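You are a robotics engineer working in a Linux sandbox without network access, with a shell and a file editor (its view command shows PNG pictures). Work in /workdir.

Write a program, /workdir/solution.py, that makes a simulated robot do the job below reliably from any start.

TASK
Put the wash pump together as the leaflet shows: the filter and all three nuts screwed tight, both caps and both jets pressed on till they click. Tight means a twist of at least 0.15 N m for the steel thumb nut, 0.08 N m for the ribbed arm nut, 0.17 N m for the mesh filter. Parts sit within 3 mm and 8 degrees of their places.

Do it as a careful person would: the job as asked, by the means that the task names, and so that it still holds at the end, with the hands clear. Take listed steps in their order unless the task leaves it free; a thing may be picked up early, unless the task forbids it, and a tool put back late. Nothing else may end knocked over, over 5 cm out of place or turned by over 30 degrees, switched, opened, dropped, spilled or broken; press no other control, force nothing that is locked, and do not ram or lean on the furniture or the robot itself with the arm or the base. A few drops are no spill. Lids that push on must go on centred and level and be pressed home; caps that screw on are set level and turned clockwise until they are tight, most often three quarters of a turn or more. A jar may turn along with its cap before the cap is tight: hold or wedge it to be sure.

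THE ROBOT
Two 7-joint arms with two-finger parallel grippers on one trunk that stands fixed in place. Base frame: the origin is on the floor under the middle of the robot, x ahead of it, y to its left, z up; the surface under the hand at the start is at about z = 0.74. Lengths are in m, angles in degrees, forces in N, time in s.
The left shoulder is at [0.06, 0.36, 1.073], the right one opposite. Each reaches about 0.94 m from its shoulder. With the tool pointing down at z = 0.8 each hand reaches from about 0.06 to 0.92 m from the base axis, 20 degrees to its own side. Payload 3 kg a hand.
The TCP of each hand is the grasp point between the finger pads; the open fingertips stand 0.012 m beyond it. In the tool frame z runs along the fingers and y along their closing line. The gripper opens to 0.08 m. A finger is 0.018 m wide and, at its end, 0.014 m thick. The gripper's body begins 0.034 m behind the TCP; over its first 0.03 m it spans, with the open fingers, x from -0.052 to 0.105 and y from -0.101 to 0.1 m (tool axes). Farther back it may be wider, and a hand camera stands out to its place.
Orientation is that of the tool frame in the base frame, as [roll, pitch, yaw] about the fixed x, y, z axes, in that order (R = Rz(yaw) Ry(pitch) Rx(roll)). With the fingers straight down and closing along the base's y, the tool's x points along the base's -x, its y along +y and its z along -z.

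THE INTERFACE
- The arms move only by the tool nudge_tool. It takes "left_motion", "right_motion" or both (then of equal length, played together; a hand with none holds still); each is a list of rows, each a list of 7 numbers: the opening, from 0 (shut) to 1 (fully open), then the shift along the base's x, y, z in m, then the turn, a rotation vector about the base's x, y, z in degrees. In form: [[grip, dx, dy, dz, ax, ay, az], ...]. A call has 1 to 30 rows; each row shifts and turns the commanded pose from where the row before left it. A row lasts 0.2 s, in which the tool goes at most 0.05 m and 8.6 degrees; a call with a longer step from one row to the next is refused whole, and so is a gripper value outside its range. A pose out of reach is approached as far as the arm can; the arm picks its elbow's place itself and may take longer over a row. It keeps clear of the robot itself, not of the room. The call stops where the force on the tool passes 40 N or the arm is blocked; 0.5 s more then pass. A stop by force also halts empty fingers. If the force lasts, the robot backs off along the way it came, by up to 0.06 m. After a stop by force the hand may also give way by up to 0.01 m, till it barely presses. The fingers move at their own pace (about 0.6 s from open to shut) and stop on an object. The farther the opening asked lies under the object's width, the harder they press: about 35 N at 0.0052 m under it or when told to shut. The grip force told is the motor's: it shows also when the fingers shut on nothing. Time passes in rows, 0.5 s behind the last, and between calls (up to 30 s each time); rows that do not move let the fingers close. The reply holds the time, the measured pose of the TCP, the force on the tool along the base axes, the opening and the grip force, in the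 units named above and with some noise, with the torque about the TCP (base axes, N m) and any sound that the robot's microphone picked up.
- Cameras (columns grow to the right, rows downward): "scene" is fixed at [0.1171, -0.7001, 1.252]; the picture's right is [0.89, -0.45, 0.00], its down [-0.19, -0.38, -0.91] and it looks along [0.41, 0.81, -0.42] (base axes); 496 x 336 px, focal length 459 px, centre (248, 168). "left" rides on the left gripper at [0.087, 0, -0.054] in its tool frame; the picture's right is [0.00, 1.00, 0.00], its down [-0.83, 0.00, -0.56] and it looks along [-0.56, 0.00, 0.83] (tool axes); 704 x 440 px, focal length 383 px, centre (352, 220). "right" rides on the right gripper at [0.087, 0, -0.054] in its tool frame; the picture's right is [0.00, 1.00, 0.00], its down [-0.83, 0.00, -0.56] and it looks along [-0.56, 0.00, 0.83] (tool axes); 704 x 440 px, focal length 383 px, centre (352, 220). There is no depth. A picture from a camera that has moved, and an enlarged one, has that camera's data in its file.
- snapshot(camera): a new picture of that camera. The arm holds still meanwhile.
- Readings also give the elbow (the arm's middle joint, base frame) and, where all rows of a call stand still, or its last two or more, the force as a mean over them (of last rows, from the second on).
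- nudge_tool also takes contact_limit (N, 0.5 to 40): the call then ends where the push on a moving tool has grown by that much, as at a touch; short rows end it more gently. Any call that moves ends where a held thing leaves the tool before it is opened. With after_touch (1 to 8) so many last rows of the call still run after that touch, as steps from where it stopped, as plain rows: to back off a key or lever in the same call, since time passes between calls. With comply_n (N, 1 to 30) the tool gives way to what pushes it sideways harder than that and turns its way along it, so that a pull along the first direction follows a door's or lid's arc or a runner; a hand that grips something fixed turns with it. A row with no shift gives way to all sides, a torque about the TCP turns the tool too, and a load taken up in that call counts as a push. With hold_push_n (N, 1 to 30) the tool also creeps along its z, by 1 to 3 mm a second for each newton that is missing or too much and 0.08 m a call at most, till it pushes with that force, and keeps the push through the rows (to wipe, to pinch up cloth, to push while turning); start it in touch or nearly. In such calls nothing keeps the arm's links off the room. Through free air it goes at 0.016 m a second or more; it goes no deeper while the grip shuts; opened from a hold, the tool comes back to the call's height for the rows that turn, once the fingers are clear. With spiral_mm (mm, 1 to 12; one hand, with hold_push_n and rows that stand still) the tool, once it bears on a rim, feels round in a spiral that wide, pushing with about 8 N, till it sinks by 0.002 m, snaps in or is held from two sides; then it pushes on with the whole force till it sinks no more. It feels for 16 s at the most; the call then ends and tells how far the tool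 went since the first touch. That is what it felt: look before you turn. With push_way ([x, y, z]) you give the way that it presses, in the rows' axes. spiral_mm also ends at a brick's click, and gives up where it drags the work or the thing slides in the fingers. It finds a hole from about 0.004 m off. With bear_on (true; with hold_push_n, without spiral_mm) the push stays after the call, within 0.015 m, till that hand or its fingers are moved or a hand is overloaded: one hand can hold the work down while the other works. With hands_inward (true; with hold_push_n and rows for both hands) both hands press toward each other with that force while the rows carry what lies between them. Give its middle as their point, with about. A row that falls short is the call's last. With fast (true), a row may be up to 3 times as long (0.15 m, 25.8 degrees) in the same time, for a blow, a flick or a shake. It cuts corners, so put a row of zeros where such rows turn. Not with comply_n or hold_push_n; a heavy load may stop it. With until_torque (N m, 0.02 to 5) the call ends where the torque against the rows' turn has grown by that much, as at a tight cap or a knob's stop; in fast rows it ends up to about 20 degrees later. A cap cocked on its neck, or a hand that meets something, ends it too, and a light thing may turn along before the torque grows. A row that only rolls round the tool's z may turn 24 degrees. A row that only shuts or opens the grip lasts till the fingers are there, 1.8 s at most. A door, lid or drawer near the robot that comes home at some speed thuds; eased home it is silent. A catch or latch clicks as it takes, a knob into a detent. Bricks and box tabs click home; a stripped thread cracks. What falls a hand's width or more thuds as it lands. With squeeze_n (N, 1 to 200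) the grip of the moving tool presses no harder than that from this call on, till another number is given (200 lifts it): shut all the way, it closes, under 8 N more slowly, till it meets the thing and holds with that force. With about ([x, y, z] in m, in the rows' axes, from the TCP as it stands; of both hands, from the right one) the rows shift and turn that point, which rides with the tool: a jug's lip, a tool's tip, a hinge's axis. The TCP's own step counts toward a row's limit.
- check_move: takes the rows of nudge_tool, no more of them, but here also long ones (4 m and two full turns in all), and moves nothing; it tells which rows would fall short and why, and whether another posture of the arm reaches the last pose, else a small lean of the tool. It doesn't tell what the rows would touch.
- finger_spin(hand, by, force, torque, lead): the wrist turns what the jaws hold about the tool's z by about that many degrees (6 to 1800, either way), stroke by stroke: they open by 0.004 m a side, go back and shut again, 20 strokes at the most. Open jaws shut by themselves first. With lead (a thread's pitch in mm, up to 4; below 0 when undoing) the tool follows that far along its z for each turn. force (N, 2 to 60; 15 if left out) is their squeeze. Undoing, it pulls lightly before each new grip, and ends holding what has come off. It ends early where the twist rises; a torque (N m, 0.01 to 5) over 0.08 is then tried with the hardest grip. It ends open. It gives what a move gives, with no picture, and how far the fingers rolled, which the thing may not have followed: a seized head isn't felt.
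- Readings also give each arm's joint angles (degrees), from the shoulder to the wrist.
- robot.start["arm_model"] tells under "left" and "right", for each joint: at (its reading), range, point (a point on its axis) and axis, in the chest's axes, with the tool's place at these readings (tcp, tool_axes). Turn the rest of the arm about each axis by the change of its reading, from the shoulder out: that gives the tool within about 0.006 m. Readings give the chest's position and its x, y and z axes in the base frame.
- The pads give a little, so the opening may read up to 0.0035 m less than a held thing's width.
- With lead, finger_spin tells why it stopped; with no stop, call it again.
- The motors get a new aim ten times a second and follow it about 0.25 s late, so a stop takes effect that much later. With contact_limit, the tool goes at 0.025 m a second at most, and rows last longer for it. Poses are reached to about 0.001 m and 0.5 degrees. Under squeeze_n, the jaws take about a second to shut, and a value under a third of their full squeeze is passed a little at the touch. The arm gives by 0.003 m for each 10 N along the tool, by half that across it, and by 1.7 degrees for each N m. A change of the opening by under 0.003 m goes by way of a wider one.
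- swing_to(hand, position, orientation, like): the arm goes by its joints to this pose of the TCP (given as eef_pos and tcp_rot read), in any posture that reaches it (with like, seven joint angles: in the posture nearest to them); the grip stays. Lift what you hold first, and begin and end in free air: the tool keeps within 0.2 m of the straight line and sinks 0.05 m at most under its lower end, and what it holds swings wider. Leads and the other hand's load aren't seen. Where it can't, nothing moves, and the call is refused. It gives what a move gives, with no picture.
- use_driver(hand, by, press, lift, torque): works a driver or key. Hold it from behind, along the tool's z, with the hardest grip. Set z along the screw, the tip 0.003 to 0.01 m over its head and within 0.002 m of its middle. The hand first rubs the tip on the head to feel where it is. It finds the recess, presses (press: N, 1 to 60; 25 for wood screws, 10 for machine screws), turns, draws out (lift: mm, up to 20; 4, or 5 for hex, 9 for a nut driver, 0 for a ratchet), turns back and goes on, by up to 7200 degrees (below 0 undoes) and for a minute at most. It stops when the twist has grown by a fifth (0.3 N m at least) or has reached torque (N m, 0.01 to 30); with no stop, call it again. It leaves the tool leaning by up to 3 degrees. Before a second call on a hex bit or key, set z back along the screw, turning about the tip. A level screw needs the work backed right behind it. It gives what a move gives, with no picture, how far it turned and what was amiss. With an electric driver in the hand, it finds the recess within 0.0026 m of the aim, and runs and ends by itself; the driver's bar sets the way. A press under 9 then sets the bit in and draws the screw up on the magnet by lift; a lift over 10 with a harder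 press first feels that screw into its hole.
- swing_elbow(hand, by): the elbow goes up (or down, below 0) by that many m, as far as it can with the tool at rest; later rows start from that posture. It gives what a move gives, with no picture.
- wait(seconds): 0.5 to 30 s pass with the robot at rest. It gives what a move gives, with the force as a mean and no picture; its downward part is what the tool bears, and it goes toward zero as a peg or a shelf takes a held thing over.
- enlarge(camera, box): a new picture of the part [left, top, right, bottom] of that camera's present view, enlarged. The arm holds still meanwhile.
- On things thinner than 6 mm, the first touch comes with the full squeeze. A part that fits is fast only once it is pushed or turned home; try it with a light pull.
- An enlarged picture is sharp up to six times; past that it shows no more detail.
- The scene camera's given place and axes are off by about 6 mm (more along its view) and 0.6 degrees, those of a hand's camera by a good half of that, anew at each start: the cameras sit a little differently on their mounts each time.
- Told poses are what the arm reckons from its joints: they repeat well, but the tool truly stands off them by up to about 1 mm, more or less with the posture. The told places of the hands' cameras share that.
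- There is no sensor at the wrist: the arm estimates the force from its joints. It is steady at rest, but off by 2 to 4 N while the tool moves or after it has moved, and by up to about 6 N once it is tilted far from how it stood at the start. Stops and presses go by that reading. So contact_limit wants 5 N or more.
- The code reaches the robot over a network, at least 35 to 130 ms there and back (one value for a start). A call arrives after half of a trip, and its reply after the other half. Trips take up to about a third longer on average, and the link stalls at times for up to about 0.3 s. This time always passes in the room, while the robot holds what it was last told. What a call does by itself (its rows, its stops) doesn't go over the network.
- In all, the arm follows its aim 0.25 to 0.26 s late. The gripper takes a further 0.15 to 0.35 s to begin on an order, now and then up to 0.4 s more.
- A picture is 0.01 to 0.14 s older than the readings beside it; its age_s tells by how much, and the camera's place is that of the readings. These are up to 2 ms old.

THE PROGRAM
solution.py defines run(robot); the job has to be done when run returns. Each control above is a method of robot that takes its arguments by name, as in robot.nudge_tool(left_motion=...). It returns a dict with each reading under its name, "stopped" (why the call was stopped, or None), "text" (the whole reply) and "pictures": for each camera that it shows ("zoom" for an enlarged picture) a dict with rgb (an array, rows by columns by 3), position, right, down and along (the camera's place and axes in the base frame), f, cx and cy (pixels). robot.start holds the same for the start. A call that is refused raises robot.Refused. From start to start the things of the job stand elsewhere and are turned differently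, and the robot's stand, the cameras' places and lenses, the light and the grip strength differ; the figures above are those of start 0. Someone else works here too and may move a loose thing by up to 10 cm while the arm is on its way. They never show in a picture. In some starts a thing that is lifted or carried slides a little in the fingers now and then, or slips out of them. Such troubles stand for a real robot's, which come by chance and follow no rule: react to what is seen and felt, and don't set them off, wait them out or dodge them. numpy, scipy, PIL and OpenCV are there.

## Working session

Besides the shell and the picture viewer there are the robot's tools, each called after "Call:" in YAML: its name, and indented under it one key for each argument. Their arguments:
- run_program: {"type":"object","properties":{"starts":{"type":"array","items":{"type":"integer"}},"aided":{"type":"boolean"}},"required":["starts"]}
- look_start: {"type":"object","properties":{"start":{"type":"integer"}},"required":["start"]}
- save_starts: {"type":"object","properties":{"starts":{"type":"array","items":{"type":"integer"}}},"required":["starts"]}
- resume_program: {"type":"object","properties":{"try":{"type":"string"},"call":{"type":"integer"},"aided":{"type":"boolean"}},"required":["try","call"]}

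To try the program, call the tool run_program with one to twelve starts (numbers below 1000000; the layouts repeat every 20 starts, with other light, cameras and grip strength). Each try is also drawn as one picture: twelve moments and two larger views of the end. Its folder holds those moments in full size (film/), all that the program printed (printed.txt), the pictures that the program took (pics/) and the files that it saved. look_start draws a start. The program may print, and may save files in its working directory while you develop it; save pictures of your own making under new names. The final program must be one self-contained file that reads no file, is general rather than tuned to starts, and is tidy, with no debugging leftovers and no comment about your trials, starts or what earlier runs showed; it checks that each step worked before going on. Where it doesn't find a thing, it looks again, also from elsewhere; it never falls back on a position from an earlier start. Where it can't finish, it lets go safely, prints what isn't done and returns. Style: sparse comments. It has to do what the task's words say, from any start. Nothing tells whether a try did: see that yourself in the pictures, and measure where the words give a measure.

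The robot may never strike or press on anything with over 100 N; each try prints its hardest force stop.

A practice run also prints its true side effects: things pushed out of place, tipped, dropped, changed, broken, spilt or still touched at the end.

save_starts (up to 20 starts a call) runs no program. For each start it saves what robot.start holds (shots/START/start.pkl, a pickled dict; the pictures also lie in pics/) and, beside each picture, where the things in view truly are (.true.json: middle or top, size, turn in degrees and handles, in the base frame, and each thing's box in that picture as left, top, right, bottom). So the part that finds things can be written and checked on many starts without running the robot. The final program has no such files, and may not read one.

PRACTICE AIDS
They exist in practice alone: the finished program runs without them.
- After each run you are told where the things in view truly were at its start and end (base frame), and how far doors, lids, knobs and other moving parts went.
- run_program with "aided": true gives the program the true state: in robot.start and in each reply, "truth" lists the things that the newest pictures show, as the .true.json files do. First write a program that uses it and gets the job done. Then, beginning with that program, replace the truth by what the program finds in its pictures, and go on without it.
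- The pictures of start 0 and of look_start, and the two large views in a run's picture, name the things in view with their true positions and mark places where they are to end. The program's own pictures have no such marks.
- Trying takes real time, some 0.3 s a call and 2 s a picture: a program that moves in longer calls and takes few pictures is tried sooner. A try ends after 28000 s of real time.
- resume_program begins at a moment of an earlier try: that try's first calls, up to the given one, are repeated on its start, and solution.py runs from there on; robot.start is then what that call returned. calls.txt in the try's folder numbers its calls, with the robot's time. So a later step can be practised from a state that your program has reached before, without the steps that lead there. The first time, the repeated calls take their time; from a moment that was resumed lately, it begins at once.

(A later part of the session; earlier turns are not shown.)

```bash
cd /workdir && cat src/f_job.py
```

```text
# ---------------------------------------------------------------- the job

@dataclass(frozen=True)
class Step:
    """Heights are those of the part's foot, in the frame of its base."""
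    name: str
    base: str
    site: tuple
    entry: float            # where it first meets the base
    stop: float             # how far the hand lowers it
    home: float
    hold: float             # the height of the grasp point over the foot
    width: float
    squeeze: float
    snaps: bool = False
    pitch: float = 0.0
    turn: float = 0.0       # what its thread takes once it has caught, with some to spare
    torque: float = 0.0
    spare: float = 6.0      # by how much the fingers open to let go


AXIS = (0.0, 0.0)
STEPS = [
    Step("seal", "housing", SHAFT, 46, 17.4, 12, 14.2, 22, 15, spare=3.5),
    Step("impeller", "housing", SHAFT, 46, 20, 20, 22.5, 16, 25),
    Step("impeller cap", "housing", SHAFT, 46, 41.2, 40, 14.2, 15, 25, snaps=True),
    Step("cover", "housing", SHAFT, 50, 30, 30, 54, 18, 30),
    *[Step("thumb nut", "housing", stud, 48, 40, 34, 20, 23.7, 35, pitch=1.0, turn=2500, torque=0.15) for stud in STUDS],
    Step("valve", "housing", SEAT, 38, 14, 14, 38, 10, 20),
    Step("valve cap", "housing", SEAT, 38, 32, 30, 22, 31, 35, snaps=True),
    Step("filter", "housing", SUMP, 30, 13, 10, 45, 52, 18, pitch=6.0, turn=170, torque=0.17),
    Step("strainer", "filter", AXIS, 46, 26, 26, 38.5, 16, 25),
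    Step("thrust ring", "cover", AXIS, 76, 40, 40, 14.2, 30, 25),
    Step("spray arm", "cover", AXIS, 76, 50, 50, 14.2, 34, 30),
    Step("arm nut", "cover", AXIS, 76, 75.2, 66.3, 16, 29.4, 21, pitch=1.75, turn=2085, torque=0.08),
    *[Step("jet", "spray arm", at, 17, 9, 10, 14.5, 16, 35, snaps=True) for at in PEGS],
]
ARM = next(step for step in STEPS if step.name == "spray arm")
ARM_BY_RIM = replace(ARM, hold=22.8)     # over the blades: at any yaw, but too weak to fit it with
YAWS = np.arange(-150.0, 151, 5)
PITCHES = (-28.0, 48.0)     # how far the hand can tilt either way near the table
TRIES = 9


def fallen_grasp(part, rest, turn, pitch):
    """The hand's pose on a fallen part, and the width between the fingers: across the part, or over its ends."""
    shape, over_ends = part.shape, abs(turn) == 90 and tilt(rest) < 170
    point = apply(part.pose @ rest, (0, 0, shape.height / 2) if over_ends else shape.waist)
    pose = frame(*point, heading(part.pose) + turn, pitch) @ frame(z=7)
    pose[2, 3] = max(pose[2, 3], lowest(pitch))
    return pose, np.ptp(apply(inv(pose) @ part.pose @ rest, shape.edges[:, :3])[:, 1])


def relocate(things, pose):
    """Gives the first thing that pose, and takes the others along."""
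    change = pose @ inv(things[0].pose)
    for thing in things:
        thing.pose = change @ thing.pose


class Job:
    def __init__(self, robot):
        readings = dict(robot.start)
        self.robot, self.hands = robot, [Hand(robot, name, readings) for name in ("right", "left")]
        self.hand, self.todo = self.hands[1], list(STEPS)
        self.pump, self.loose, self.mistaken = [], [], []
        self.terrain, self.surveys, self.stale, self.fresh = None, 0, True, False
        self.held, self.grasp, self.grasp_seen, self.placed = None, None, None, None
        self.width, self.unloaded = 0.0, 0.0

    # ------------------------------------------------ getting about

    def tops(self, but=None):
        return np.vstack([self.terrain.tops] + [thing.tops for thing in self.pump + self.loose if thing is not but])

    def travel(self, goal, opening=None):
        """Goes up, across at a safe height and down to the goal."""
        hand, heights = self.hand, [TABLE + 150]
        if hand.is_at(moved(goal, (0, 0, hand.position[2] - goal[2, 3]))):
            heights = [goal[2, 3]]
        elif self.terrain:
            load = (self.held.shape.half.max(), -self.grasp[2, 3]) if self.held else (0, 0)
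            tops, pose, heights = self.tops(), hand.aim, []
            for shift, turn in [REST] + hand.rows_to(goal, pace=20):
                pose = moved(pose, shift, turn)
                heights.append(safe_height(tops, pose, max(hand.opening, opening or 0), load))
        start, end, over = (moved(pose, (0, 0, max(height - pose[2, 3], 0)))
                            for pose, height in ((hand.aim, max(heights)), (goal, max(heights)), (goal, heights[-1])))
        if start[2, 3] > hand.aim[2, 3] + 1:
            self.go(start)
        hand.follow(True)
        hand.opening = hand.opening if opening is None else opening
        self.check(hand.move(end))
        if not hand.is_at(end):
            hand.move(moved(hand.aim, (0, 0, 50)))
            hand.swing(moved(end, (0, 0, 50)))
        if hand.position[2] > over[2, 3] + 30:
            self.go(over)
        if not hand.is_at(goal):
            self.go(goal, contact_limit=15)

    def hover(self, pose):
        """Goes as near to a pose to look from as the arm's reach and the room allow."""
        pose = self.hand.within_reach(pose)
        if self.terrain:
            pose[2, 3] = max(pose[2, 3], safe_height(self.tops(), pose, 80, (0, 0)))
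        self.travel(self.hand.within_reach(pose), 80)

    def go(self, goal, **options):
        for _ in range(2):
            self.check(self.hand.move(goal, **options))
            if self.hand.is_at(goal):
                return
        raise Trouble("the arm does not reach")

    def check(self, reply=None):
        if self.held and self.hand.gap < self.width - 5:
            self.let_go(self.todo[0])
            raise Trouble("it left the fingers")
        # Fingers that are slow to open make the robot report a loss.
        if reply and reply["stopped"] and "left the tool" not in reply["stopped"]:
            raise Trouble("the hand met something")

    def use(self, hand):
        if hand is not self.hand:
            self.travel(self.hand.rest)
            self.hand = hand

    # ------------------------------------------------ finding things

    def survey(self):
        """Looks over the table with both hands, from other places each time."""
        y, yaw = [(200, 0), (150, -25), (230, 25)][self.surveys % 3]
        self.surveys += 1
        views = {}
        for hand in self.hands if not self.terrain else sorted(self.hands, key=lambda hand: hand is not self.hand):
            self.use(hand)
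            views[hand] = []
            for x in (740, 570, 400):
                self.hover(aimed_at((x, y * hand.side, TABLE), 420, yaw * hand.side, 22))
                views[hand].append(hand.look())
        self.find_housing(list(views.values()))
        for hand in reversed(self.hands):
            if not hand.calibrated:
                self.use(hand)
                self.calibrate()
        self.find_parts(list(views.values()))
        self.terrain = Terrain(sum(views.values(), []), self.pump + self.loose)
        self.stale = False

    def find_housing(self, groups):
        shape, found = SHAPES["housing"], []
        for views in groups:
            for _, pose in spot(views, "housing", 2):
                view = max(views, key=lambda view: view.shows(apply(pose, shape.edges[:, :3])).sum())
                found.append(self.match_housing(view, pose, 14, (-3, 0, 3, 177, 180, 183)))
        pose, share = max(found, key=lambda match: match[1])
        if share < 0.35:
            raise Trouble("the housing is not to be seen")
        self.pump = self.pump or [Thing("housing", pose)]
        relocate(self.pump, upright(pose, TABLE))

    def match_housing(self, view, pose, span, turns):
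        rotor = self.rotor()
        fixed = [thing for thing in self.pump if thing not in rotor]
        shape = Assembly(fixed, fixed[0].pose) if fixed else SHAPES["housing"]
        screens = self.load(view) + [(thing.shape, pose @ inv(self.pump[0].pose) @ thing.pose) for thing in rotor]
        pose = search(view, shape, pose, span, turns, screens)
        if not view.hand.calibrated:
            pose = fit([view], shape, pose, (6, 6, 6, 0.5, 0.5, 2), 6.0, screens)[0]
        return fit([view], shape, pose, (3, 3, 1.5, 0.3, 0.3, 1.5), 2.5, screens)

    def rotor(self):
        return [thing for thing in self.pump if thing.name in ("spray arm", "jet")]

    def load(self, view):
        return [(self.held.shape, view.tool @ self.grasp)] if self.held else []

    def calibrate(self):
        """Finds how the camera sits on the hand, from views of the housing."""
        hand, housing, views = self.hand, self.pump[0].pose, []
        middle = apply(housing, (0, 0, DECK))
        for turn, pitch, aside in ((100, 0, 0), (55, 22, 30), (20, 0, -30), (-15, -10, 30), (-50, 12, -30), (-85, 0, 0)):
            yaw = hand.easy_yaw(middle) + hand.side * turn
            self.hover(aimed_at(middle, 215, yaw, pitch) @ frame(y=aside))
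            views.append(hand.look())

        def unpack(x):
            return moved(MOUNT, x[:3], x[3:6]), moved(housing, x[6:9], (0, 0, x[9]))

        def misfit(x):
            mount, pose = unpack(x)
            deck, out = pose @ frame(z=DECK), [x[:3] / 3, x[3:6] / 0.4, x[8:9] + housing[2, 3] - TABLE]
            for tool, seen in sights:
                seen = tool @ mount @ seen
                out += [(seen[:3, 3] - deck[:3, 3]) / 0.25, turn_between(deck, seen) / 0.1]
            return np.concatenate(out)

        for span in (14, 3, 2):
            matches = [(view, *self.match_housing(view, housing, span, (-2, 0, 2))) for view in views]
            best = max(share for _, _, share in matches)
            sights = [(view.tool, inv(view.camera) @ pose @ frame(z=DECK))
                      for view, pose, share in matches if share > max(0.4, 0.75 * best)]
            result = least_squares(misfit, np.zeros(10), loss="soft_l1")
            hand.mount, housing = unpack(result.x)
        if len(sights) < 5 or abs(result.fun).max() > 14:
            hand.mount = MOUNT
            raise Trouble("the views of the housing do not agree")
        hand.calibrated = True
        relocate(self.pump, housing)

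    def find_parts(self, groups):
        """Shares out the likeliest places among the parts. A part is likelier near where it was last seen,
        and less likely far to the side of the housing, where other kits lie."""
        names, found = [step.name for step in self.todo[bool(self.placed):]], []
        for view in sum(groups, []):
            view.masked = silhouettes(view, self.pump, 1)
        for name in set(names):
            before = [thing.place for thing in self.loose if thing.name == name]
            for score, pose in (place for views in groups for place in spot(views, name)):
                distance = min((norm(pose[:2, 3] - place[:2]) for place in before), default=np.inf)
                aside = pose[1, 3] - self.pump[0].place[1]
                found.append((score * (1 / (1 + (aside / 400) ** 8) + 3 * np.exp(-(distance / 130) ** 2)), name, pose))
        self.loose = []
        for score, name, pose in sorted(found, key=lambda entry: -entry[0]):
            others = self.pump[:1] + self.loose + [thing for thing in self.mistaken if thing.name == name]
            if score > 0.08 and name in names and not any(other.covers(pose[:3, 3], 6) for other in others):
                names.remove(name)
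                self.loose.append(Thing(name, pose))

    def neighbours(self, part):
        return [thing for thing in self.pump + self.loose if thing is not part and norm(thing.place - part.place) < 160]

    def locate(self, part):
        """Looks at a part from three sides; returns the way it lies, or None if it is not there."""
        hand, views = self.hand, []
        for turn in (-120, 0, 120):
            self.hover(aimed_at(part.place + [0, 0, 10], 220, hand.easy_yaw(part.place) + turn))
            views.append(hand.look(corners(*part), 30))
        pose, rest, share = resting_pose(views, part, self.neighbours(part))
        if share < 0.44:
            return None
        part.pose = pose
        self.terrain.forget(part)
        return rest

    def sight(self, part, view, span):
        """Updates the pose of a part on the table; tells whether it is there. A last look may be blocked."""
        shape = part.shape
        turns = {0: [0], 90: range(0, 90, 3), 180: (-6, -3, 0, 3, 6)}[shape.period]
        screens = self.neighbours(part)
        pose = search(view, shape, part.pose, span, turns, screens) if span else part.pose
        pose, share = fit([view], shape, pose, (3, 3, 0.4, 0.05, 0.05, 3 * bool(shape.period)), 2.0, screens)
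        if share > 0.4:
            part.pose = upright(pose)
        return share > 0.4 or not span and len(view.edges_of(*part, screens)) < 0.4 * len(view.edges_of(*part))

    def sight_pump(self, span):
        view = self.hand.look()
        pose, share = self.match_housing(view, upright(self.pump[0].pose), span, (-2, 0, 2))
        if share < 0.5:
            wide = self.match_housing(view, upright(self.pump[0].pose), 30, range(-20, 21, 3))
            pose, share = max((pose, share), wide, key=lambda match: match[1])
        if share < 0.35:
            raise Trouble("the housing is not where it was")
        relocate(self.pump, upright(pose))
        if self.rotor():
            self.sight_arm(view)

    def sight_arm(self, view):
        """Finds how the spray arm has turned on its spindle."""
        arm, cover = self.rotor()[0], next(thing for thing in self.pump if thing.name == "cover")
        screens = [thing for thing in self.pump if thing.name in ("arm nut", "jet")] + self.load(view)
        start = frame(*apply(cover.pose, (0, 0, ARM.home)), heading(arm.pose))
        best = None, 0.0
        for turns in (range(-2, 3), range(-16, 17), np.arange(-90, 90, 1.5)):
            if best[1] < 0.55:
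                pose = search(view, arm.shape, start, 2, turns, screens)
                match = fit([view], arm.shape, pose, (0.2, 0.2, 0.3, 0.1, 0.1, 2), 2.0, screens)
                best = max(best, match, key=lambda match: match[1])
        if best[1] < 0.42:
            raise Trouble("the spray arm is not to be made out")
        relocate(self.rotor(), upright(best[0]))

    # ------------------------------------------------ choosing hands and yaws

    def base(self, step):
        return next(thing for thing in self.pump if thing.name == step.base)

    def site(self, step, z):
        return apply(self.base(step).pose, (*step.site, z))

    def pick_yaw(self, hand, step, part):
        """The best yaw to take the part with, and its merit."""
        easy = hand.easy_yaw(part.place)
        rooms = clearances(self.tops(part), part.place + [0, 0, step.hold], step.width + 12, easy + YAWS, part.shape.radius)
        if step is ARM:
            skew = abs(wrap(easy + YAWS - heading(part.pose), 180))
            rooms -= 0.15 * np.maximum(skew - 5, 0) + 50 * (skew > 18)
        merits = rooms - hand.strain(part.place, YAWS)
        return easy + YAWS[merits.argmax()], merits.max()

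    def place_yaws(self, hand, step):
< truncated lines 306-429 >
...ts[k] += min(room[np.clip(rows, 0, room.shape[0] - 1), np.clip(cols, 0, room.shape[1] - 1)].min(), 20)
        yaw = yaws[merits.argmax()]
        self.travel(self.carrying(spot.place + [0, 0, 12], yaw))
        self.check_grasp()
        hand.move(self.carrying(spot.place - [0, 0, 2], yaw), pace=2, contact_limit=6)
        self.let_go(step)

    # ------------------------------------------------ standing fallen parts up

    def stand_up(self, step, part):
        """Makes sure of a part, and tips it bit by bit till it is upright if it has fallen over."""
        self.use(min(self.hands, key=lambda hand: hand.strain(part.place)))
        bench = None
        for _ in range(8):
            rest = self.locate(part)
            if rest is None:
                self.mistaken += [part] * (bench is None)
                raise Trouble(f"the {step.name} is not where it seemed to be")
            if tilt(rest) < 5:
                return
            bench = self.bench(part) if bench is None else bench
            if tilt(rest) > 170:
                part.pose = frame(*part.place, heading(bench))
            if norm(part.place - bench[:3, 3]) < 25 and abs(wrap(heading(part.pose) - heading(bench))) < 20:
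                self.shift(step, part, rest, bench, 0, PITCHES)
            else:
                self.shift(step, part, rest, bench, self.free_side(part, rest), (0, 0))
        raise Trouble(f"the {step.name} does not stand up")

    def bench(self, part):
        """A free place on the mat, and a yaw at which the hand can tilt both ways there."""
        hand, tops, benches = self.hand, self.tops(part), []
        cells = self.terrain.cells[::4, ::4]
        room = self.terrain.room([thing for thing in self.pump + self.loose if thing is not part])[::4, ::4]
        merits = 0.2 * np.minimum(room, 65) - 0.05 * np.maximum(abs(hand.distance(cells) - 480) - 90, 0)
        best = np.argsort(-merits, axis=None)[:120]
        for point, merit in zip(cells.reshape(-1, 3)[best], merits.ravel()[best]):
            yaws = hand.easy_yaw(point) - hand.side * np.array([45, 25, 65])
            rooms = np.min([clearances(tops, [*point[:2], lowest(pitch)], 60, yaws, 0, pitch) for pitch in PITCHES], axis=0)
            benches.append((merit + rooms.max() - 0.005 * norm(point - part.place), frame(*point, yaws[rooms.argmax()])))
        return max(benches, key=lambda entry: entry[0])[1]

    def free_side(self, part, rest):
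        """The turn against a fallen part's heading at which the hand takes it best."""
        turns, merits = (0, 180, 90, -90), []
        for turn in turns:
            pose, width = fallen_grasp(part, rest, turn, 0)
            room = clearances(self.tops(part), pose[:3, 3], width + 10, [heading(pose)])[0]
            awkward = abs(wrap(heading(pose) - self.hand.easy_yaw(part.place))) > 155
            merits.append(room - 4 * (abs(turn) == 90) - 30 * awkward)
        return turns[np.argmax(merits)]

    def shift(self, step, part, rest, bench, turn, pitches):
        """Takes a fallen part with the hand at the first pitch, and leaves it on the bench at the second."""
        hand = self.hand
        pose, width = fallen_grasp(part, rest, turn, pitches[0])
        self.come_down(pose, width + 10)
        self.take_hold(part, width, 20)
        self.go(moved(hand.aim, (0, 0, 40)))
        pitch = min(pitches[1], pitches[0] + tilt(rest))
        goal = frame(*bench[:2, 3], 0, heading(bench) + turn, pitch)
        goal[2, 3] = max(TABLE - 1 - apply(goal @ self.grasp @ rest, part.shape.edges[:, :3])[:, 2].min(), lowest(pitch))
        self.come_down(goal)
        self.grasp = self.grasp @ rest @ frame(z=part.shape.height / 2)
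        self.let_go(step)
        self.go(moved(hand.aim, (0, 0, 60)))

    def come_down(self, goal, opening=None):
        """Tilts the hand well over the goal, and lowers it gently."""
        above = moved(goal, (0, 0, 50))
        self.travel(upright(above), opening)
        self.go(above)
        self.go(moved(goal, (0, 0, 6)), contact_limit=12)
        self.hand.move(goal, pace=2, contact_limit=6)
        self.check()

    # ------------------------------------------------ fitting

    def fitting_yaw(self, step):
        if step.pitch:
            return self.sweep(step)[0]
        yaws, _, merits = self.place_yaws(self.hand, step)
        period = self.held.shape.period
        if period:
            merits = merits - 50 * (abs(wrap(yaws + heading(self.grasp) - heading(self.pump[0].pose), period)) > 2.6)
        return yaws[merits.argmax()]

    def goal(self, step, z, yaw):
        if self.held.shape.period:
            yaw += wrap(heading(self.pump[0].pose) - yaw - heading(self.grasp), self.held.shape.period)
        return self.carrying(self.site(step, z), yaw)

    def depth(self, step):
        """The height of the held part's foot on its base."""
        return (inv(self.base(step).pose) @ self.hand.pose @ self.grasp)[2, 3]

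    def insert(self, step):
        """Lowers the held part onto its place, as far as it goes without force."""
        hand = self.hand
        pump_top = max(thing.tops[:, 2].max() for thing in self.pump) - self.base(step).place[2]
        self.travel(self.goal(step, pump_top + 25, self.fitting_yaw(step)))
        self.sight_pump(12)
        yaw = self.fitting_yaw(step)
        self.travel(self.goal(step, step.entry + 15, yaw))
        for attempt in range(3):
            self.sight_pump(3)
            self.check_grasp()
            self.go(self.goal(step, step.entry + 3, yaw))
            hand.clicked, self.unloaded = False, hand.force[2]
            hand.move(self.goal(step, step.stop - 0.7, yaw), pace=2, contact_limit=6)
            if not self.is_in(step) and (attempt or step.pitch):
                hand.play([REST] * 3, hold_push_n=8, spiral_mm=2 + attempt)
                self.lift(step.stop - 0.7 - self.depth(step), 2)
            if self.is_in(step) or not self.draw_off(step):
                return
        raise Trouble(f"the {step.name} does not go on")

    def draw_off(self, step):
        """Lifts the held part off its place, unless it holds fast there."""
        depth = self.depth(step)
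        if self.lift(step.entry + 6 - depth, 3)["stopped"] and self.depth(step) < step.entry + 3:
            self.lift(depth - self.depth(step), 2)
            return False
        self.go(moved(self.hand.aim, (0, 0, step.entry + 15 - self.depth(step))))
        self.hand.follow(True)
        return True

    def is_in(self, step):
        self.check()
        return self.hand.clicked or self.depth(step) < step.stop + 1.8

    def lift(self, by, pace):
        """Moves up or down till the hand feels resistance."""
        return self.hand.move(moved(self.hand.aim, (0, 0, by)), pace=pace, contact_limit=6)

    def press(self):
        """Pushes down, harder and harder, till it clicks."""
        hand = self.hand
        for _ in range(12):
            if hand.clicked or hand.force[2] - self.unloaded > 27:
                break
            hand.play([((0, 0, -1.2), REST[1]), REST, REST])
        hand.play([((0, 0, 0.25 * max(hand.force[2] - self.unloaded, 0)), REST[1])])
        return hand.clicked

    def press_with_fingertips(self, step):
        hand = self.hand
        yaws, _, merits = self.place_yaws(hand, step)
        top = self.placed.place + [0, 0, self.placed.shape.height + 12]
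        self.travel(frame(*top + [0, 0, 8], yaws[merits.argmax()]), 0)
        hand.clicked, self.unloaded = False, hand.force[2]
        self.lift(-10, 2)
        self.press()

    def screw(self, step, over, beyond):
        """Turns the part down by count and somewhat beyond, as the wrist's torque reading is too noisy to stop by;
        the fingers slip before the twist can do harm. Tells whether the part then resists with more than its torque."""
        hand, opening = self.hand, step.width + step.spare
        first, last = self.sweep(step)
        total = min(step.turn, 360 * (over + beyond) / step.pitch)
        strokes = int(np.ceil(total / (first - last)))
        angle, lead = total / strokes, step.pitch * total / strokes / 360

        def start(left):
            return frame(*self.site(step, step.home + max(left, min(over, 3)) + step.hold), first)

        def roll(by, pace):
            count = int(abs(by) / pace) + 1
            return [(REST[0], (0, 0, by / count))] * count

        self.travel(start(over), opening)
        for left in over - lead * np.arange(strokes):
            sink = start(left - lead)[:3, 3] - start(left)[:3, 3]
            rows = [(*REST, 0), *roll(-angle, 24), (sink, REST[1]), (*REST, opening), *roll(angle, 24), REST]
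            self.check(hand.play(rows, squeeze_n=step.squeeze))
        for _ in range(2):
            self.go(start(0))
            hand.grip(0, squeeze_n=step.squeeze)
            resists = hand.play(roll(-54, 12), until_torque=max(step.torque + 0.01, 0.12))["stopped"]
            hand.grip(opening)
            if resists:
                return True
        return False

    def inspect(self, step):
        """Looks at the placed part from above; returns how far it stands over its home."""
        hand, part = self.hand, self.placed
        if not part:
            raise Trouble(f"the {step.name} was let go beside its place")
        point = self.site(step, step.home + part.shape.height + 50)
        yaw = hand.yaw if norm(hand.position[:2] - point[:2]) < 8 else self.sweep(step)[0]
        self.travel(frame(*point, yaw), step.width + step.spare)
        self.sight_pump(3)
        view = hand.look(corners(part.shape, frame(*self.site(step, step.stop), heading(part.pose))), 14)
        screens = [thing for thing in self.pump if thing is not part]
        slack, best = (0.3, 0.3, 2, 0.5, 0.5, 2 * bool(part.shape.period)), (None, 0.0)
        for z in np.arange(step.home, step.entry + 2, 2.0):
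            match = fit([view], part.shape, frame(*self.site(step, z), heading(part.pose)), slack, 1.5, screens)
            best = max(best, match, key=lambda match: match[1])
            if best[1] > 0.5 and z > step.stop:
                break
        if best[1] < 0.35:
            self.pump.remove(part)
            self.loose.append(part)
            self.placed = None
            raise Trouble(f"the {step.name} is not on the pump")
        over = (inv(self.base(step).pose) @ best[0])[2, 3] - step.home
        part.pose = frame(*self.site(step, step.home + over * (over > 1)), heading(best[0]))
        return over

    def set_on(self, step):
        hand = self.hand
        self.insert(step)
        if step.snaps:
            self.press()
        if step.pitch:
            point, lead = (hand.aim @ self.grasp)[:3, 3], np.array([0, 0, step.pitch / 360])
            hand.move(*(self.carrying(point - lead * turn, hand.yaw - turn) for turn in range(15, 61, 15)))
        self.let_go(step)

    def reach_placed(self, step):
        yaws, _, merits = self.place_yaws(self.hand, step)
        self.travel(frame(*self.placed.place + [0, 0, step.hold], yaws[merits.argmax()]), step.width + step.spare)

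    def set_on_anew(self, step):
        self.reach_placed(step)
        self.take_hold(self.placed, step.width, step.squeeze)
        self.note_grasp()
        if self.draw_off(step):
            self.set_on(step)
        else:
            self.let_go(step)

    def askew(self):
        """The turn that would bring the spray arm into line with the housing."""
        return wrap(heading(self.pump[0].pose) - heading(self.rotor()[0].pose), 180)

    def line_up_arm(self, step):
        hand, arm, turn = self.hand, self.rotor()[0].pose, self.askew()
        self.reach_placed(step)
        hand.grip(0, squeeze_n=step.squeeze)
        hand.move(*(arm @ frame(yaw=k * turn) @ inv(arm) @ hand.aim for k in (0.25, 0.5, 0.75, 1)), contact_limit=8)
        hand.grip(step.width + step.spare)
        relocate(self.rotor(), arm @ frame(yaw=turn))

    def finish(self, step):
        """Checks the placed part, and brings it home if it is not there yet."""
        rounds, resisted, pressed, before = 0, False, False, np.inf
        for _ in range(7):
            over = self.inspect(step)
            loose_play = max(step.stop - step.home, 1) + 2.5 if step.snaps or step.pitch else 1.5
            if over > loose_play or step.pitch and over > max(before - 0.5, 1.5):
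                self.set_on_anew(step)
                rounds, resisted, before = 0, False, np.inf
            elif step.snaps and not (self.hand.clicked or pressed and over < 0.5):
                self.press_with_fingertips(step)
                pressed = True
            elif step.pitch and not (resisted and over < 0.8 or rounds > 1 and over < 1.1):
                resisted = self.screw(step, max(over, 0), 0.5 if rounds else 2)
                rounds, before = rounds + 1, over
            elif step.base == "spray arm" and abs(self.askew()) > 2.5:
                self.line_up_arm(step)
            else:
                return
        raise Trouble(f"the {step.name} does not go home")

    def do(self, step):
        self.placed = None
        for hand in self.hands:
            hand.failures.clear()
        for attempt in range(TRIES):
            try:
                if self.held:
                    self.put_down(step)
                self.fresh, hand = self.stale, self.hand
                if self.stale:
                    self.survey()
                if self.placed:
                    self.use(hand)
                else:
                    for part in [thing for thing in self.loose if attempt and thing.name == step.name]:
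                        self.stand_up(step, part)
                    self.fetch(step)
                    self.set_on(step)
                self.finish(step)
                return True
            except (Trouble, self.robot.Refused) as trouble:
                print(f"{step.name}: {trouble}")
                self.hand.failures.append(self.hand.pose)
                self.stale = True
        return False

    def unload(self):
        """Leaves what the hand holds on the mat, or else where it is."""
        try:
            self.put_down(self.todo[0])
        finally:
            if self.held:
                self.let_go(self.todo[0])

    def withdraw(self):
        """Takes the empty hands back to where they began."""
        for hand in sorted(self.hands, key=lambda hand: hand is not self.hand):
            self.hand = hand
            for action in [self.unload] * bool(self.held) + [lambda: self.travel(hand.start)]:
                try:
                    action()
                except (Trouble, self.robot.Refused) as trouble:
                    print(f"Withdrawing: {trouble}")

    def run(self):
        while self.todo and self.do(self.todo[0]):
            self.todo.pop(0)
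        self.withdraw()
        print("Not done: " + ", ".join(step.name for step in self.todo) if self.todo else "The pump is put together.")


def run(robot):
    Job(robot).run()
```

```bash
cd /workdir && sed -n 300,432p src/f_job.py
```

```text
            skew = abs(wrap(easy + YAWS - heading(part.pose), 180))
            rooms -= 0.15 * np.maximum(skew - 5, 0) + 50 * (skew > 18)
        merits = rooms - hand.strain(part.place, YAWS)
        return easy + YAWS[merits.argmax()], merits.max()

    def place_yaws(self, hand, step):
        """The yaws from which to fit the part, with the room at each; a screw needs room for its strokes."""
        point = self.site(step, min(step.stop, step.home + 3) + step.hold)
        yaws = hand.easy_yaw(point) + YAWS
        rooms = clearances(self.tops(), point, step.width + step.spare, yaws, 0 if step.pitch else 8)
        if step.pitch:
            rooms = np.lib.stride_tricks.sliding_window_view(np.pad(rooms, 6, constant_values=-9), 13).min(1)
        dx, dy, _ = self.pump[0].place - point
        outward = np.minimum(dx * np.cos(np.radians(yaws)) + dy * np.sin(np.radians(yaws)) + 40, 0)
        return yaws, rooms, rooms - hand.strain(point, YAWS) + 0.03 * outward

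    def sweep(self, step):
        """The first and the last yaw of a clockwise stroke."""
        yaws, rooms, merits = self.place_yaws(self.hand, step)
        enough = min(rooms[merits.argmax()], 6)
        first = last = merits.argmax()
        for _ in range(12):
            first += rooms[min(first + 1, len(yaws) - 1)] >= enough
            last -= rooms[max(last - 1, 0)] >= enough
        return yaws[first] + 30, yaws[last] - 30

    def fetch(self, step):
        """Takes the step's part with a hand that can fit it; it is first brought to a better place if need be."""
        grasps = [ARM, ARM_BY_RIM] if step is ARM else [step]
        for _ in range(3):
            parts = [thing for thing in self.loose if thing.name == step.name]
            if not parts:
                self.mistaken = []
                raise Trouble(f"no {step.name} is to be seen")
            fitting = {hand: self.place_yaws(hand, step)[2].max() for hand in self.hands}
            taking = {plan: self.pick_yaw(*plan)[1] - 11 * (plan[1] is not step) for plan in product(self.hands, grasps, parts)}
            fitter, (taker, grasp, part) = max(product(fitting, taking), key=lambda pair: (
                fitting[pair[0]] + taking[pair[1]] - 7 * (pair[0] is not pair[1][0])))
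            self.use(taker)
            self.pick(grasp, part)
            if taker is fitter and grasp is step:
                return
            self.put_down(grasp)
        raise Trouble(f"no hand both takes and fits the {step.name}")

    # ------------------------------------------------ taking and leaving

    def pick(self, step, part):
        hand = self.hand

        def above(height):
            return frame(*part.place[:2], TABLE + step.hold + height, yaw)

        yaw = self.pick_yaw(hand, step, part)[0]
        self.travel(above(110 - step.hold + part.shape.height / 2), step.width + 12)
        view = hand.look()
        if not self.sight(part, view, 12):
            raise Trouble(f"the {step.name} is not where it was")
        if self.terrain.changed(view, self.pump + self.loose, part.place) and not self.fresh:
            raise Trouble("something has moved")
        yaw = self.pick_yaw(hand, step, part)[0]
        self.travel(above(part.shape.height + 32 - step.hold))
        for height, span in ((0, 4), (None, 0)):
            if not self.sight(part, hand.look(corners(*part), 8), span):
                raise Trouble(f"the {step.name} is not where it was")
            if height is not None:
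                self.go(above(height), contact_limit=10)
        self.take_hold(part, step.width, step.squeeze)
        self.note_grasp()

    def take_hold(self, part, width, squeeze):
        hand = self.hand
        hand.grip(0, squeeze_n=squeeze)
        if not -4.5 < hand.gap - width < 2:
            hand.grip(width + 10)
            raise Trouble(f"the fingers did not close on the {part.name}")
        (self.pump if part in self.pump else self.loose).remove(part)
        self.held, self.placed, self.width = part, None, width
        self.grasp = self.grasp_seen = inv(hand.pose) @ part.pose

    def note_grasp(self):
        """Notes how the part sits in the fingers, which have centred it between them."""
        self.grasp[1, 3] = 0
        seen, share = self.see_grasp(self.grasp, (0,))
        self.grasp_seen = seen if share > 0.3 else self.grasp
        self.grasp[1, 3] = self.grasp_seen[1, 3]

    def see_grasp(self, grasp, drops):
        shape = self.held.shape
        view = self.hand.look(corners(shape, self.hand.pose @ grasp), 6).from_hand()
        slack = (0.03, 0.5, 1.0, 0.1, 0.3, 1.0 * bool(shape.period))
        fits = [fit([view], shape, moved(grasp, (0, 0, -drop)), slack, 1.5) for drop in drops]
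        return max(fits, key=lambda match: match[1])

    def check_grasp(self):
        """Follows a part that has slid in the fingers."""
        seen, share = self.see_grasp(self.grasp_seen, (0, 2, 4, -2))
        shift, turn = seen[:3, 3] - self.grasp_seen[:3, 3], turn_between(self.grasp_seen, seen)
        if share > 0.3 and (norm(shift) > 0.7 or norm(turn) > 1.5):
            self.grasp, self.grasp_seen = moved(self.grasp, shift, turn), seen

    def carrying(self, point, yaw):
        """The hand's pose that has the held part upright, with its foot at the point."""
        return frame(*point, yaw + heading(self.grasp)) @ inv(self.grasp)

    def let_go(self, step):
        hand, part = self.hand, self.held
        part.pose, self.held = hand.pose @ self.grasp, None
        on_pump = norm(part.place[:2] - self.site(step, 0)[:2]) < 8
        if on_pump:
            self.placed = part
            self.pump.append(part)
        else:
            part.pose = upright(part.pose, TABLE)
            self.loose.append(part)
        hand.grip(self.width + (step.spare if on_pump else 10))

    def put_down(self, step):
        """Stands the held part on a free piece of the mat that both hands reach."""
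        hand, shape, cells = self.hand, self.held.shape, self.terrain.cells
        room = self.terrain.room(self.pump + self.loose)
        far = np.max([other.distance(cells) for other in self.hands], axis=0)
        merit = np.minimum(room - shape.half.max(), 55) - 0.5 * np.maximum(far - 700, 0) - 0.02 * abs(cells[..., 0] - 450)
        spot = Thing(step.name, frame(*cells[np.unravel_index(merit.argmax(), merit.shape)]))
        yaws = hand.easy_yaw(spot.place) + YAWS
        merits = clearances(self.tops(), spot.place + [0, 0, step.hold], step.width + 12, yaws) - (YAWS / 90) ** 2
        for k, yaw in enumerate(yaws):
            spot.pose = frame(*spot.place, yaw + heading(self.grasp))
            cols, rows = np.int32((spot.tops[:, :2] - AREA[0]) / Terrain.CELL + 0.5).T
            merits[k] += min(room[np.clip(rows, 0, room.shape[0] - 1), np.clip(cols, 0, room.shape[1] - 1)].min(), 20)
        yaw = yaws[merits.argmax()]
        self.travel(self.carrying(spot.place + [0, 0, 12], yaw))
        self.check_grasp()
```

```bash
cd /workdir && cat src/a_geom.py
```

```text
"""Puts the wash pump together. Lengths are in mm and angles in degrees, except at the robot's interface."""
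import copy
import re
from dataclasses import dataclass, replace
from functools import cached_property
from itertools import product

import cv2
import numpy as np
from scipy.optimize import least_squares
from scipy.spatial import ConvexHull
from scipy.spatial.transform import Rotation

TABLE = 740.0


class Trouble(Exception):
    """A step went wrong and has to be tried anew."""


def frame(x=0.0, y=0.0, z=0.0, yaw=0.0, pitch=0.0):
    pose = np.eye(4)
    pose[:3, :3] = Rotation.from_euler("yz", [pitch, yaw], degrees=True).as_matrix()
    pose[:3, 3] = x, y, z
    return pose


def moved(pose, shift=(0, 0, 0), turn=(0, 0, 0)):
    """The pose shifted, and turned about its own origin, along its parent's axes."""
    out = pose.copy()
    out[:3, :3] = Rotation.from_rotvec(turn, degrees=True).as_matrix() @ pose[:3, :3]
    out[:3, 3] += shift
    return out


def apply(pose, points):
    return np.asarray(points, float) @ pose[:3, :3].T + pose[:3, 3]


def turn_between(start, end):
    return Rotation.from_matrix(end[:3, :3] @ start[:3, :3].T).as_rotvec(degrees=True)


def heading(pose):
    return np.degrees(np.arctan2(pose[1, 0], pose[0, 0]))


def tilt(pose):
    return np.degrees(np.arccos(np.clip(pose[2, 2], -1, 1)))


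def upright(pose, z=None):
    return frame(pose[0, 3], pose[1, 3], pose[2, 3] if z is None else z, heading(pose))


def wrap(angle, period=360.0):
    return (angle + period / 2) % period - period / 2


inv = np.linalg.inv
norm = np.linalg.norm


# ---------------------------------------------------------------- shapes

def arc(x, y, z, radius, start=0.0, end=360.0):
    """Points on a level arc, with their tangents."""
    count = int(np.clip(radius * 4, 16, 72) * (end - start) / 360) + 1
    a = np.radians(start + (end - start) * (np.arange(count) + 0.5) / count)
    return np.stack([x + radius * np.cos(a), y + radius * np.sin(a), z + 0 * a, -np.sin(a), np.cos(a), 0 * a], 1)


def line(start, end):
    start, way = np.array(start, float), np.subtract(end, start)
    count = int(np.clip(norm(way) / 1.2, 2, 50))
    points = start + np.outer((np.arange(count) + 0.5) / count, way)
    return np.hstack([points, np.tile(way / norm(way), (count, 1))])


class Lathe:
    """A solid of revolution, from its outline as (radius, height) pairs."""
    CELL = 0.1

    def __init__(self, outline, at=(0.0, 0.0)):
        self.outline, self.at = np.array(outline, float), np.array(at, float)
        cells = np.round((self.outline + [0, 1]) / self.CELL).astype(np.int32)
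        grid = cv2.fillPoly(np.zeros(cells.max(0)[::-1] + 3, np.uint8), [cells], 1)
        self.grid = cv2.erode(grid, np.ones((3, 3), np.uint8)) > 0
        self.creases = [arc(*at, z, r) for r, z in dict.fromkeys(outline) if r > 0]

    def holds(self, points):
        r = np.hypot(points[..., 0] - self.at[0], points[..., 1] - self.at[1]) / self.CELL + 0.5
        z = (points[..., 2] + 1) / self.CELL + 0.5
        rows, cols = self.grid.shape
        return self.grid[np.clip(z, 0, rows - 1).astype(int), np.minimum(r, cols - 1).astype(int)]

    def contours(self, eye):
        dx, dy = eye[:2] - self.at
        found = []
        for (r1, z1), (r2, z2) in zip(self.outline, self.outline[1:]):
            if z2 - z1 < 1.6 or min(r1, r2) == 0:
                continue
            cosine = (r1 + (r2 - r1) / (z2 - z1) * (eye[2] - z1)) / max(np.hypot(dx, dy), 1e-6)
            for side in (1, -1) if abs(cosine) < 1 else ():
                a = np.arctan2(dy, dx) + side * np.arccos(cosine)
                out = np.array([np.cos(a), np.sin(a)])
                found.append(line((*(self.at + r1 * out), z1), (*(self.at + r2 * out), z2)))
        return found


class Shape:
    """The edges and the volume of a thing that stands upright on z = 0."""

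    def __init__(self, lathes, edges=(), solid=None, half=None, period=0, reversible=False):
        self.lathes, self.solid, self.period, self.reversible = lathes, solid, period, reversible
        self.edges = np.vstack([c for lathe in lathes for c in lathe.creases] + list(edges))
        self.radius = lathes[0].outline[:, 0].max()
        self.height = max(lathe.outline[:, 1].max() for lathe in lathes)
        self.half = np.array(half or (self.radius, self.radius), float)

    def holds(self, points):
        inside = self.solid(points[..., 0], points[..., 1], points[..., 2]) if self.solid else False
        for lathe in self.lathes:
            inside = inside | lathe.holds(points)
        return inside

    @cached_property
    def tops(self):
        """Points all over the upper surface."""
        axes = [np.linspace(0.3 - half, half - 0.3, int(half / 1.2) + 2) for half in self.half]
        points = np.stack(np.meshgrid(*axes, np.arange(self.height - 0.3, 0, -1.0)), -1)
        points = points.reshape(-1, *points.shape[2:])
        inside = self.holds(points)
        return points[np.arange(len(points)), inside.argmax(1)][inside.any(1)] + [0, 0, 0.3]

    @cached_property
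    def waist(self):
        """The point of the axis at which the thing is widest."""
        heights = self.edges[norm(self.edges[:, :2], axis=1) > self.radius - 0.3, 2]
        return np.array([0, 0, (heights.min() + heights.max()) / 2])

    @cached_property
    def rests(self):
        """The poses in which the thing can lie by itself."""
        if self.period >= 180:
            return [frame()]
        outline = np.round([(side * np.hypot(x, y), z) for x, y, z in self.edges[:, :3] for side in (1, -1)], 1)
        hull, poses = ConvexHull(outline), []
        for (out, up, _), ends in zip(hull.equations, outline[hull.simplices]):
            lean = abs(np.degrees(np.arctan2(out, -up)))
            if out > -1e-6 and norm(ends[0] - ends[1]) > 2.5 and not (self.reversible and lean > 170):
                poses.append(self.leaning(lean))
        return poses

    def leaning(self, lean):
        """The pose in which the thing touches the table with its middle over the origin and its top toward -x."""
        low = apply(frame(pitch=-lean), self.edges[:, :3])[:, 2].min()
        return frame(np.sin(np.radians(lean)) * self.height / 2, 0, -low, 0, -lean)

    def edges_from(self, eye):
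        return np.vstack([self.edges] + [c for lathe in self.lathes for c in lathe.contours(eye)])

    def hides(self, points, eye):
        near, far, ways = cross_box(points, eye, [*-self.half, 0], [*self.half, self.height])
        hidden = far > near
        near, far = near[hidden, None], far[hidden, None]
        steps = near + (far - near) * np.linspace(0, 1, 28) ** 1.7
        hidden[hidden] = self.holds(points[hidden, None] + steps[..., None] * ways[hidden, None]).any(1)
        return hidden


def cross_box(points, eye, low, high):
    """Where the rays from the points to the eye enter and leave a box."""
    ways = eye - points
    length = norm(ways, axis=1)
    ways = ways / length[:, None] + 1e-9
    ends = np.stack([(np.array(low) - points) / ways, (np.array(high) - points) / ways])
    return np.maximum(ends.min(0).max(1), 0.3), np.minimum(ends.max(0).min(1), length), ways


def ring(outer, inner, height, lead=0.8):
    return Lathe([(inner, 0), (outer, 0), (outer, height - 0.4), (outer - 0.4, height),
                  (inner + lead, height), (inner, height - lead), (inner, 0)])


def peg(radius, foot, top, bevel, at=(0.0, 0.0)):
    return Lathe([(0, foot), (radius, foot), (radius, top - bevel), (radius - bevel, top), (0, top)], at)


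def cap(radius, height, bevel, bore, depth):
    return Lathe([(bore + 0.8, 0), (radius - 0.4, 0), (radius, 0.4), (radius, height - bevel), (radius - bevel, height),
                  (0, height), (0, depth), (bore, depth), (bore, 0.8), (bore + 0.8, 0)])


DECK = 30.0
SHAFT, SUMP, SEAT = (-35.0, 0.0), (55.0, -24.0), (62.0, 42.0)
STUDS = [(-35.0, 48.0), (-35.0, -48.0)]
WELLS = [(SHAFT, 29.0, 12.0), (SUMP, 26.4, 10.0)]
PEGS = [(82.0, 0.0), (-82.0, 0.0)]


def housing_shape():
    def solid(x, y, z):
        inside = np.maximum(abs(x) - 94.9, abs(y) - 62.9) + np.maximum(z - DECK + 1.5, 0) < 0
        for at, radius, floor in WELLS + [(SEAT, 8.4, 20.0)]:
            inside &= (np.hypot(x - at[0], y - at[1]) > radius + 0.1 + np.maximum(z - DECK + 1, 0)) | (z < floor - 0.1)
        shaft = (np.maximum(abs(x - SHAFT[0]), abs(y)) < 3.2) & (z < 39)
        outlet = (np.hypot(x - SEAT[0], z - 14) < 9) & (abs(y - 73) < 10)
        return inside & (z < DECK - 0.1) | shaft | outlet

    edges = [arc(*at, z, r) for at, radius, floor in WELLS
             for z, r in ((DECK, radius + 1), (DECK - 1, radius), (floor, radius))]
    for side in (1, -1):
        for inset, z in ((0, DECK - 1.5), (1.5, DECK)):
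            edges.append(line((-85, side * (63 - inset), z), (85, side * (63 - inset), z)))
            edges.append(line((side * (95 - inset), -53, z), (side * (95 - inset), 53, z)))
    seat = Lathe([(8.4, DECK), (12, DECK), (12, 37.5), (11.5, 38), (9.4, 38), (8.4, 37), (8.4, DECK)], SEAT)
    posts = [peg(2.9, DECK, 48, 0.7, at) for at in STUDS] + [peg(3.4, 39, 45.7, 0.6, SHAFT)]
    return Shape([seat] + posts, edges, solid, (95, 83), 360)


def cover_shape():
    def solid(x, y, z):
        r = np.hypot(x, abs(y) - 48)
        return (z < 3.7) & (r > 3.6) & ((r < 9.9) | (abs(x) < 8.9) & (abs(y) < 48))

    edges = []
    for side in (1, -1):
        edges.append(arc(0, side * 48, 3.8, 3.5))
        for z in (0, 3.8):
            edges.append(arc(0, side * 48, z, 10, side * 90 - 110, side * 90 + 110))
            edges += [line((x, side * 33, z), (x, side * 43, z)) for x in (9, -9)]
    body = Lathe([(0, 0), (33, 0), (33, 3.8), (29, 3.8), (29, 11), (13, 25), (13, 39.3), (12.3, 40), (9, 40),
                  (9, 63.8), (8.2, 64.6), (6, 64.6), (6, 75), (5, 76), (0, 76)])
    return Shape([body], edges, solid, (33, 58), 180)


def arm_shape():
    def solid(x, y, z):
        return (z < 9.0) & (abs(x) > 12) & (abs(x) < 99.5) & (abs(y) < 12.2 - abs(x) * 0.035)

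    edges = []
    for side in (1, -1):
        edges += [arc(side * x, side * y, 10, 1.4) for x, y in ((28, 3), (43, -3), (58, 3))]
        for z in (1, 9.1):
            edges += [line((side * 16, k * 11.8, z), (side * 92, k * 9.15, z)) for k in (1, -1)]
            edges.append(line((side * 99.8, -4, z), (side * 99.8, 4, z)))
    hub = Lathe([(9.4, 0), (17, 0), (17, 14.6), (16.6, 15), (9.4, 15), (9.4, 0)])
    return Shape([hub] + [peg(4.5, 10, 17, 0.5, at) for at in PEGS], edges, solid, (100, 17), 180)


def impeller_shape():
    edges = [line(*apply(frame(yaw=a), [(3.6, -3.6, 20), (3.6, 3.6, 20)])) for a in range(0, 360, 90)] * 4
    for a in range(0, 360, 45):
        for dx, dy in ((0.53, -0.84), (-0.53, 0.84)):
            edges.append(line(*apply(frame(yaw=a), [(12.1 + dx, dy, 8.6), (23.9 + dx, 7.5 + dy, 8.6)])))
    return Shape([Lathe([(0, 0), (25, 0), (25, 2), (8, 2), (8, 19.5), (7.5, 20), (0, 20)])], edges, period=90)


SHAPES = {
    "housing": housing_shape(),
    "seal": Shape([ring(11, 5.4, 8)], reversible=True),
    "impeller": impeller_shape(),
    "impeller cap": Shape([cap(7.5, 9.7, 0.45, 3.15, 6)]),
    "cover": cover_shape(),
    "thumb nut": Shape([Lathe([(3.3, 0), (7, 0), (7, 8), (11.8, 8), (11.8, 17.5), (11.3, 18), (3.3, 18), (3.3, 0)])]),
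    "valve": Shape([Lathe([(0, 0), (7.2, 0), (8, 0.8), (8, 13.2), (7.2, 14), (5, 14), (5, 33.2), (4.2, 34), (0, 34)])]),
    "valve cap": Shape([cap(15.4, 24, 0.55, 12.25, 21)]),
    "filter": Shape([Lathe([(0, 0), (26, 0), (26, 7.1), (26, 31.5), (26, 45.4), (25.5, 45.9), (23.7, 45.9),
                            (23, 45.2), (23, 3), (0, 3)])]),
    "strainer": Shape([Lathe([(0, 0), (22.3, 0), (22.3, 20), (25.5, 20), (25.5, 22.4), (25, 22.9), (19.3, 22.9),
                              (19.3, 3), (4, 3), (4, 25), (8, 25), (8, 36.6), (7, 37.6), (0, 37.6)])]),
    "thrust ring": Shape([ring(15, 9.4, 10)], reversible=True),
    "spray arm": arm_shape(),
    "arm nut": Shape([cap(14.75, 15, 0.6, 6.3, 12)]),
    "jet": Shape([Lathe([(5.3, 0), (7.6, 0), (8, 0.4), (8, 10.2), (7.05, 12.3), (0, 13), (0, 8), (4.6, 8), (4.6, 0.7),
                         (5.3, 0)])], [arc(0, 0, 13, 1.5)]),
}


class Thing:
    def __init__(self, name, pose):
        self.name, self.shape, self.pose = name, SHAPES[name], pose

    def __iter__(self):
        return iter((self.shape, self.pose))

    @property
    def place(self):
        return self.pose[:3, 3]

    @property
    def tops(self):
        return apply(self.pose, self.shape.tops)

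    def covers(self, point, margin):
        hull = cv2.convexHull(np.float32(self.tops[:, :2]))
        return cv2.pointPolygonTest(hull, (float(point[0]), float(point[1])), True) > -margin


class Assembly:
    """Several things as one shape, in the frame of the origin."""

    def __init__(self, things, origin):
        self.parts = [(shape, inv(origin) @ pose) for shape, pose in things]

    def edges_from(self, eye):
        found = [(shape.edges_from(apply(inv(pose), eye)), pose) for shape, pose in self.parts]
        return np.vstack([np.hstack([apply(pose, edges[:, :3]), edges[:, 3:] @ pose[:3, :3].T]) for edges, pose in found])

    def hides(self, points, eye):
        return np.any([shape.hides(apply(inv(pose), points), apply(inv(pose), eye)) for shape, pose in self.parts], axis=0)
```

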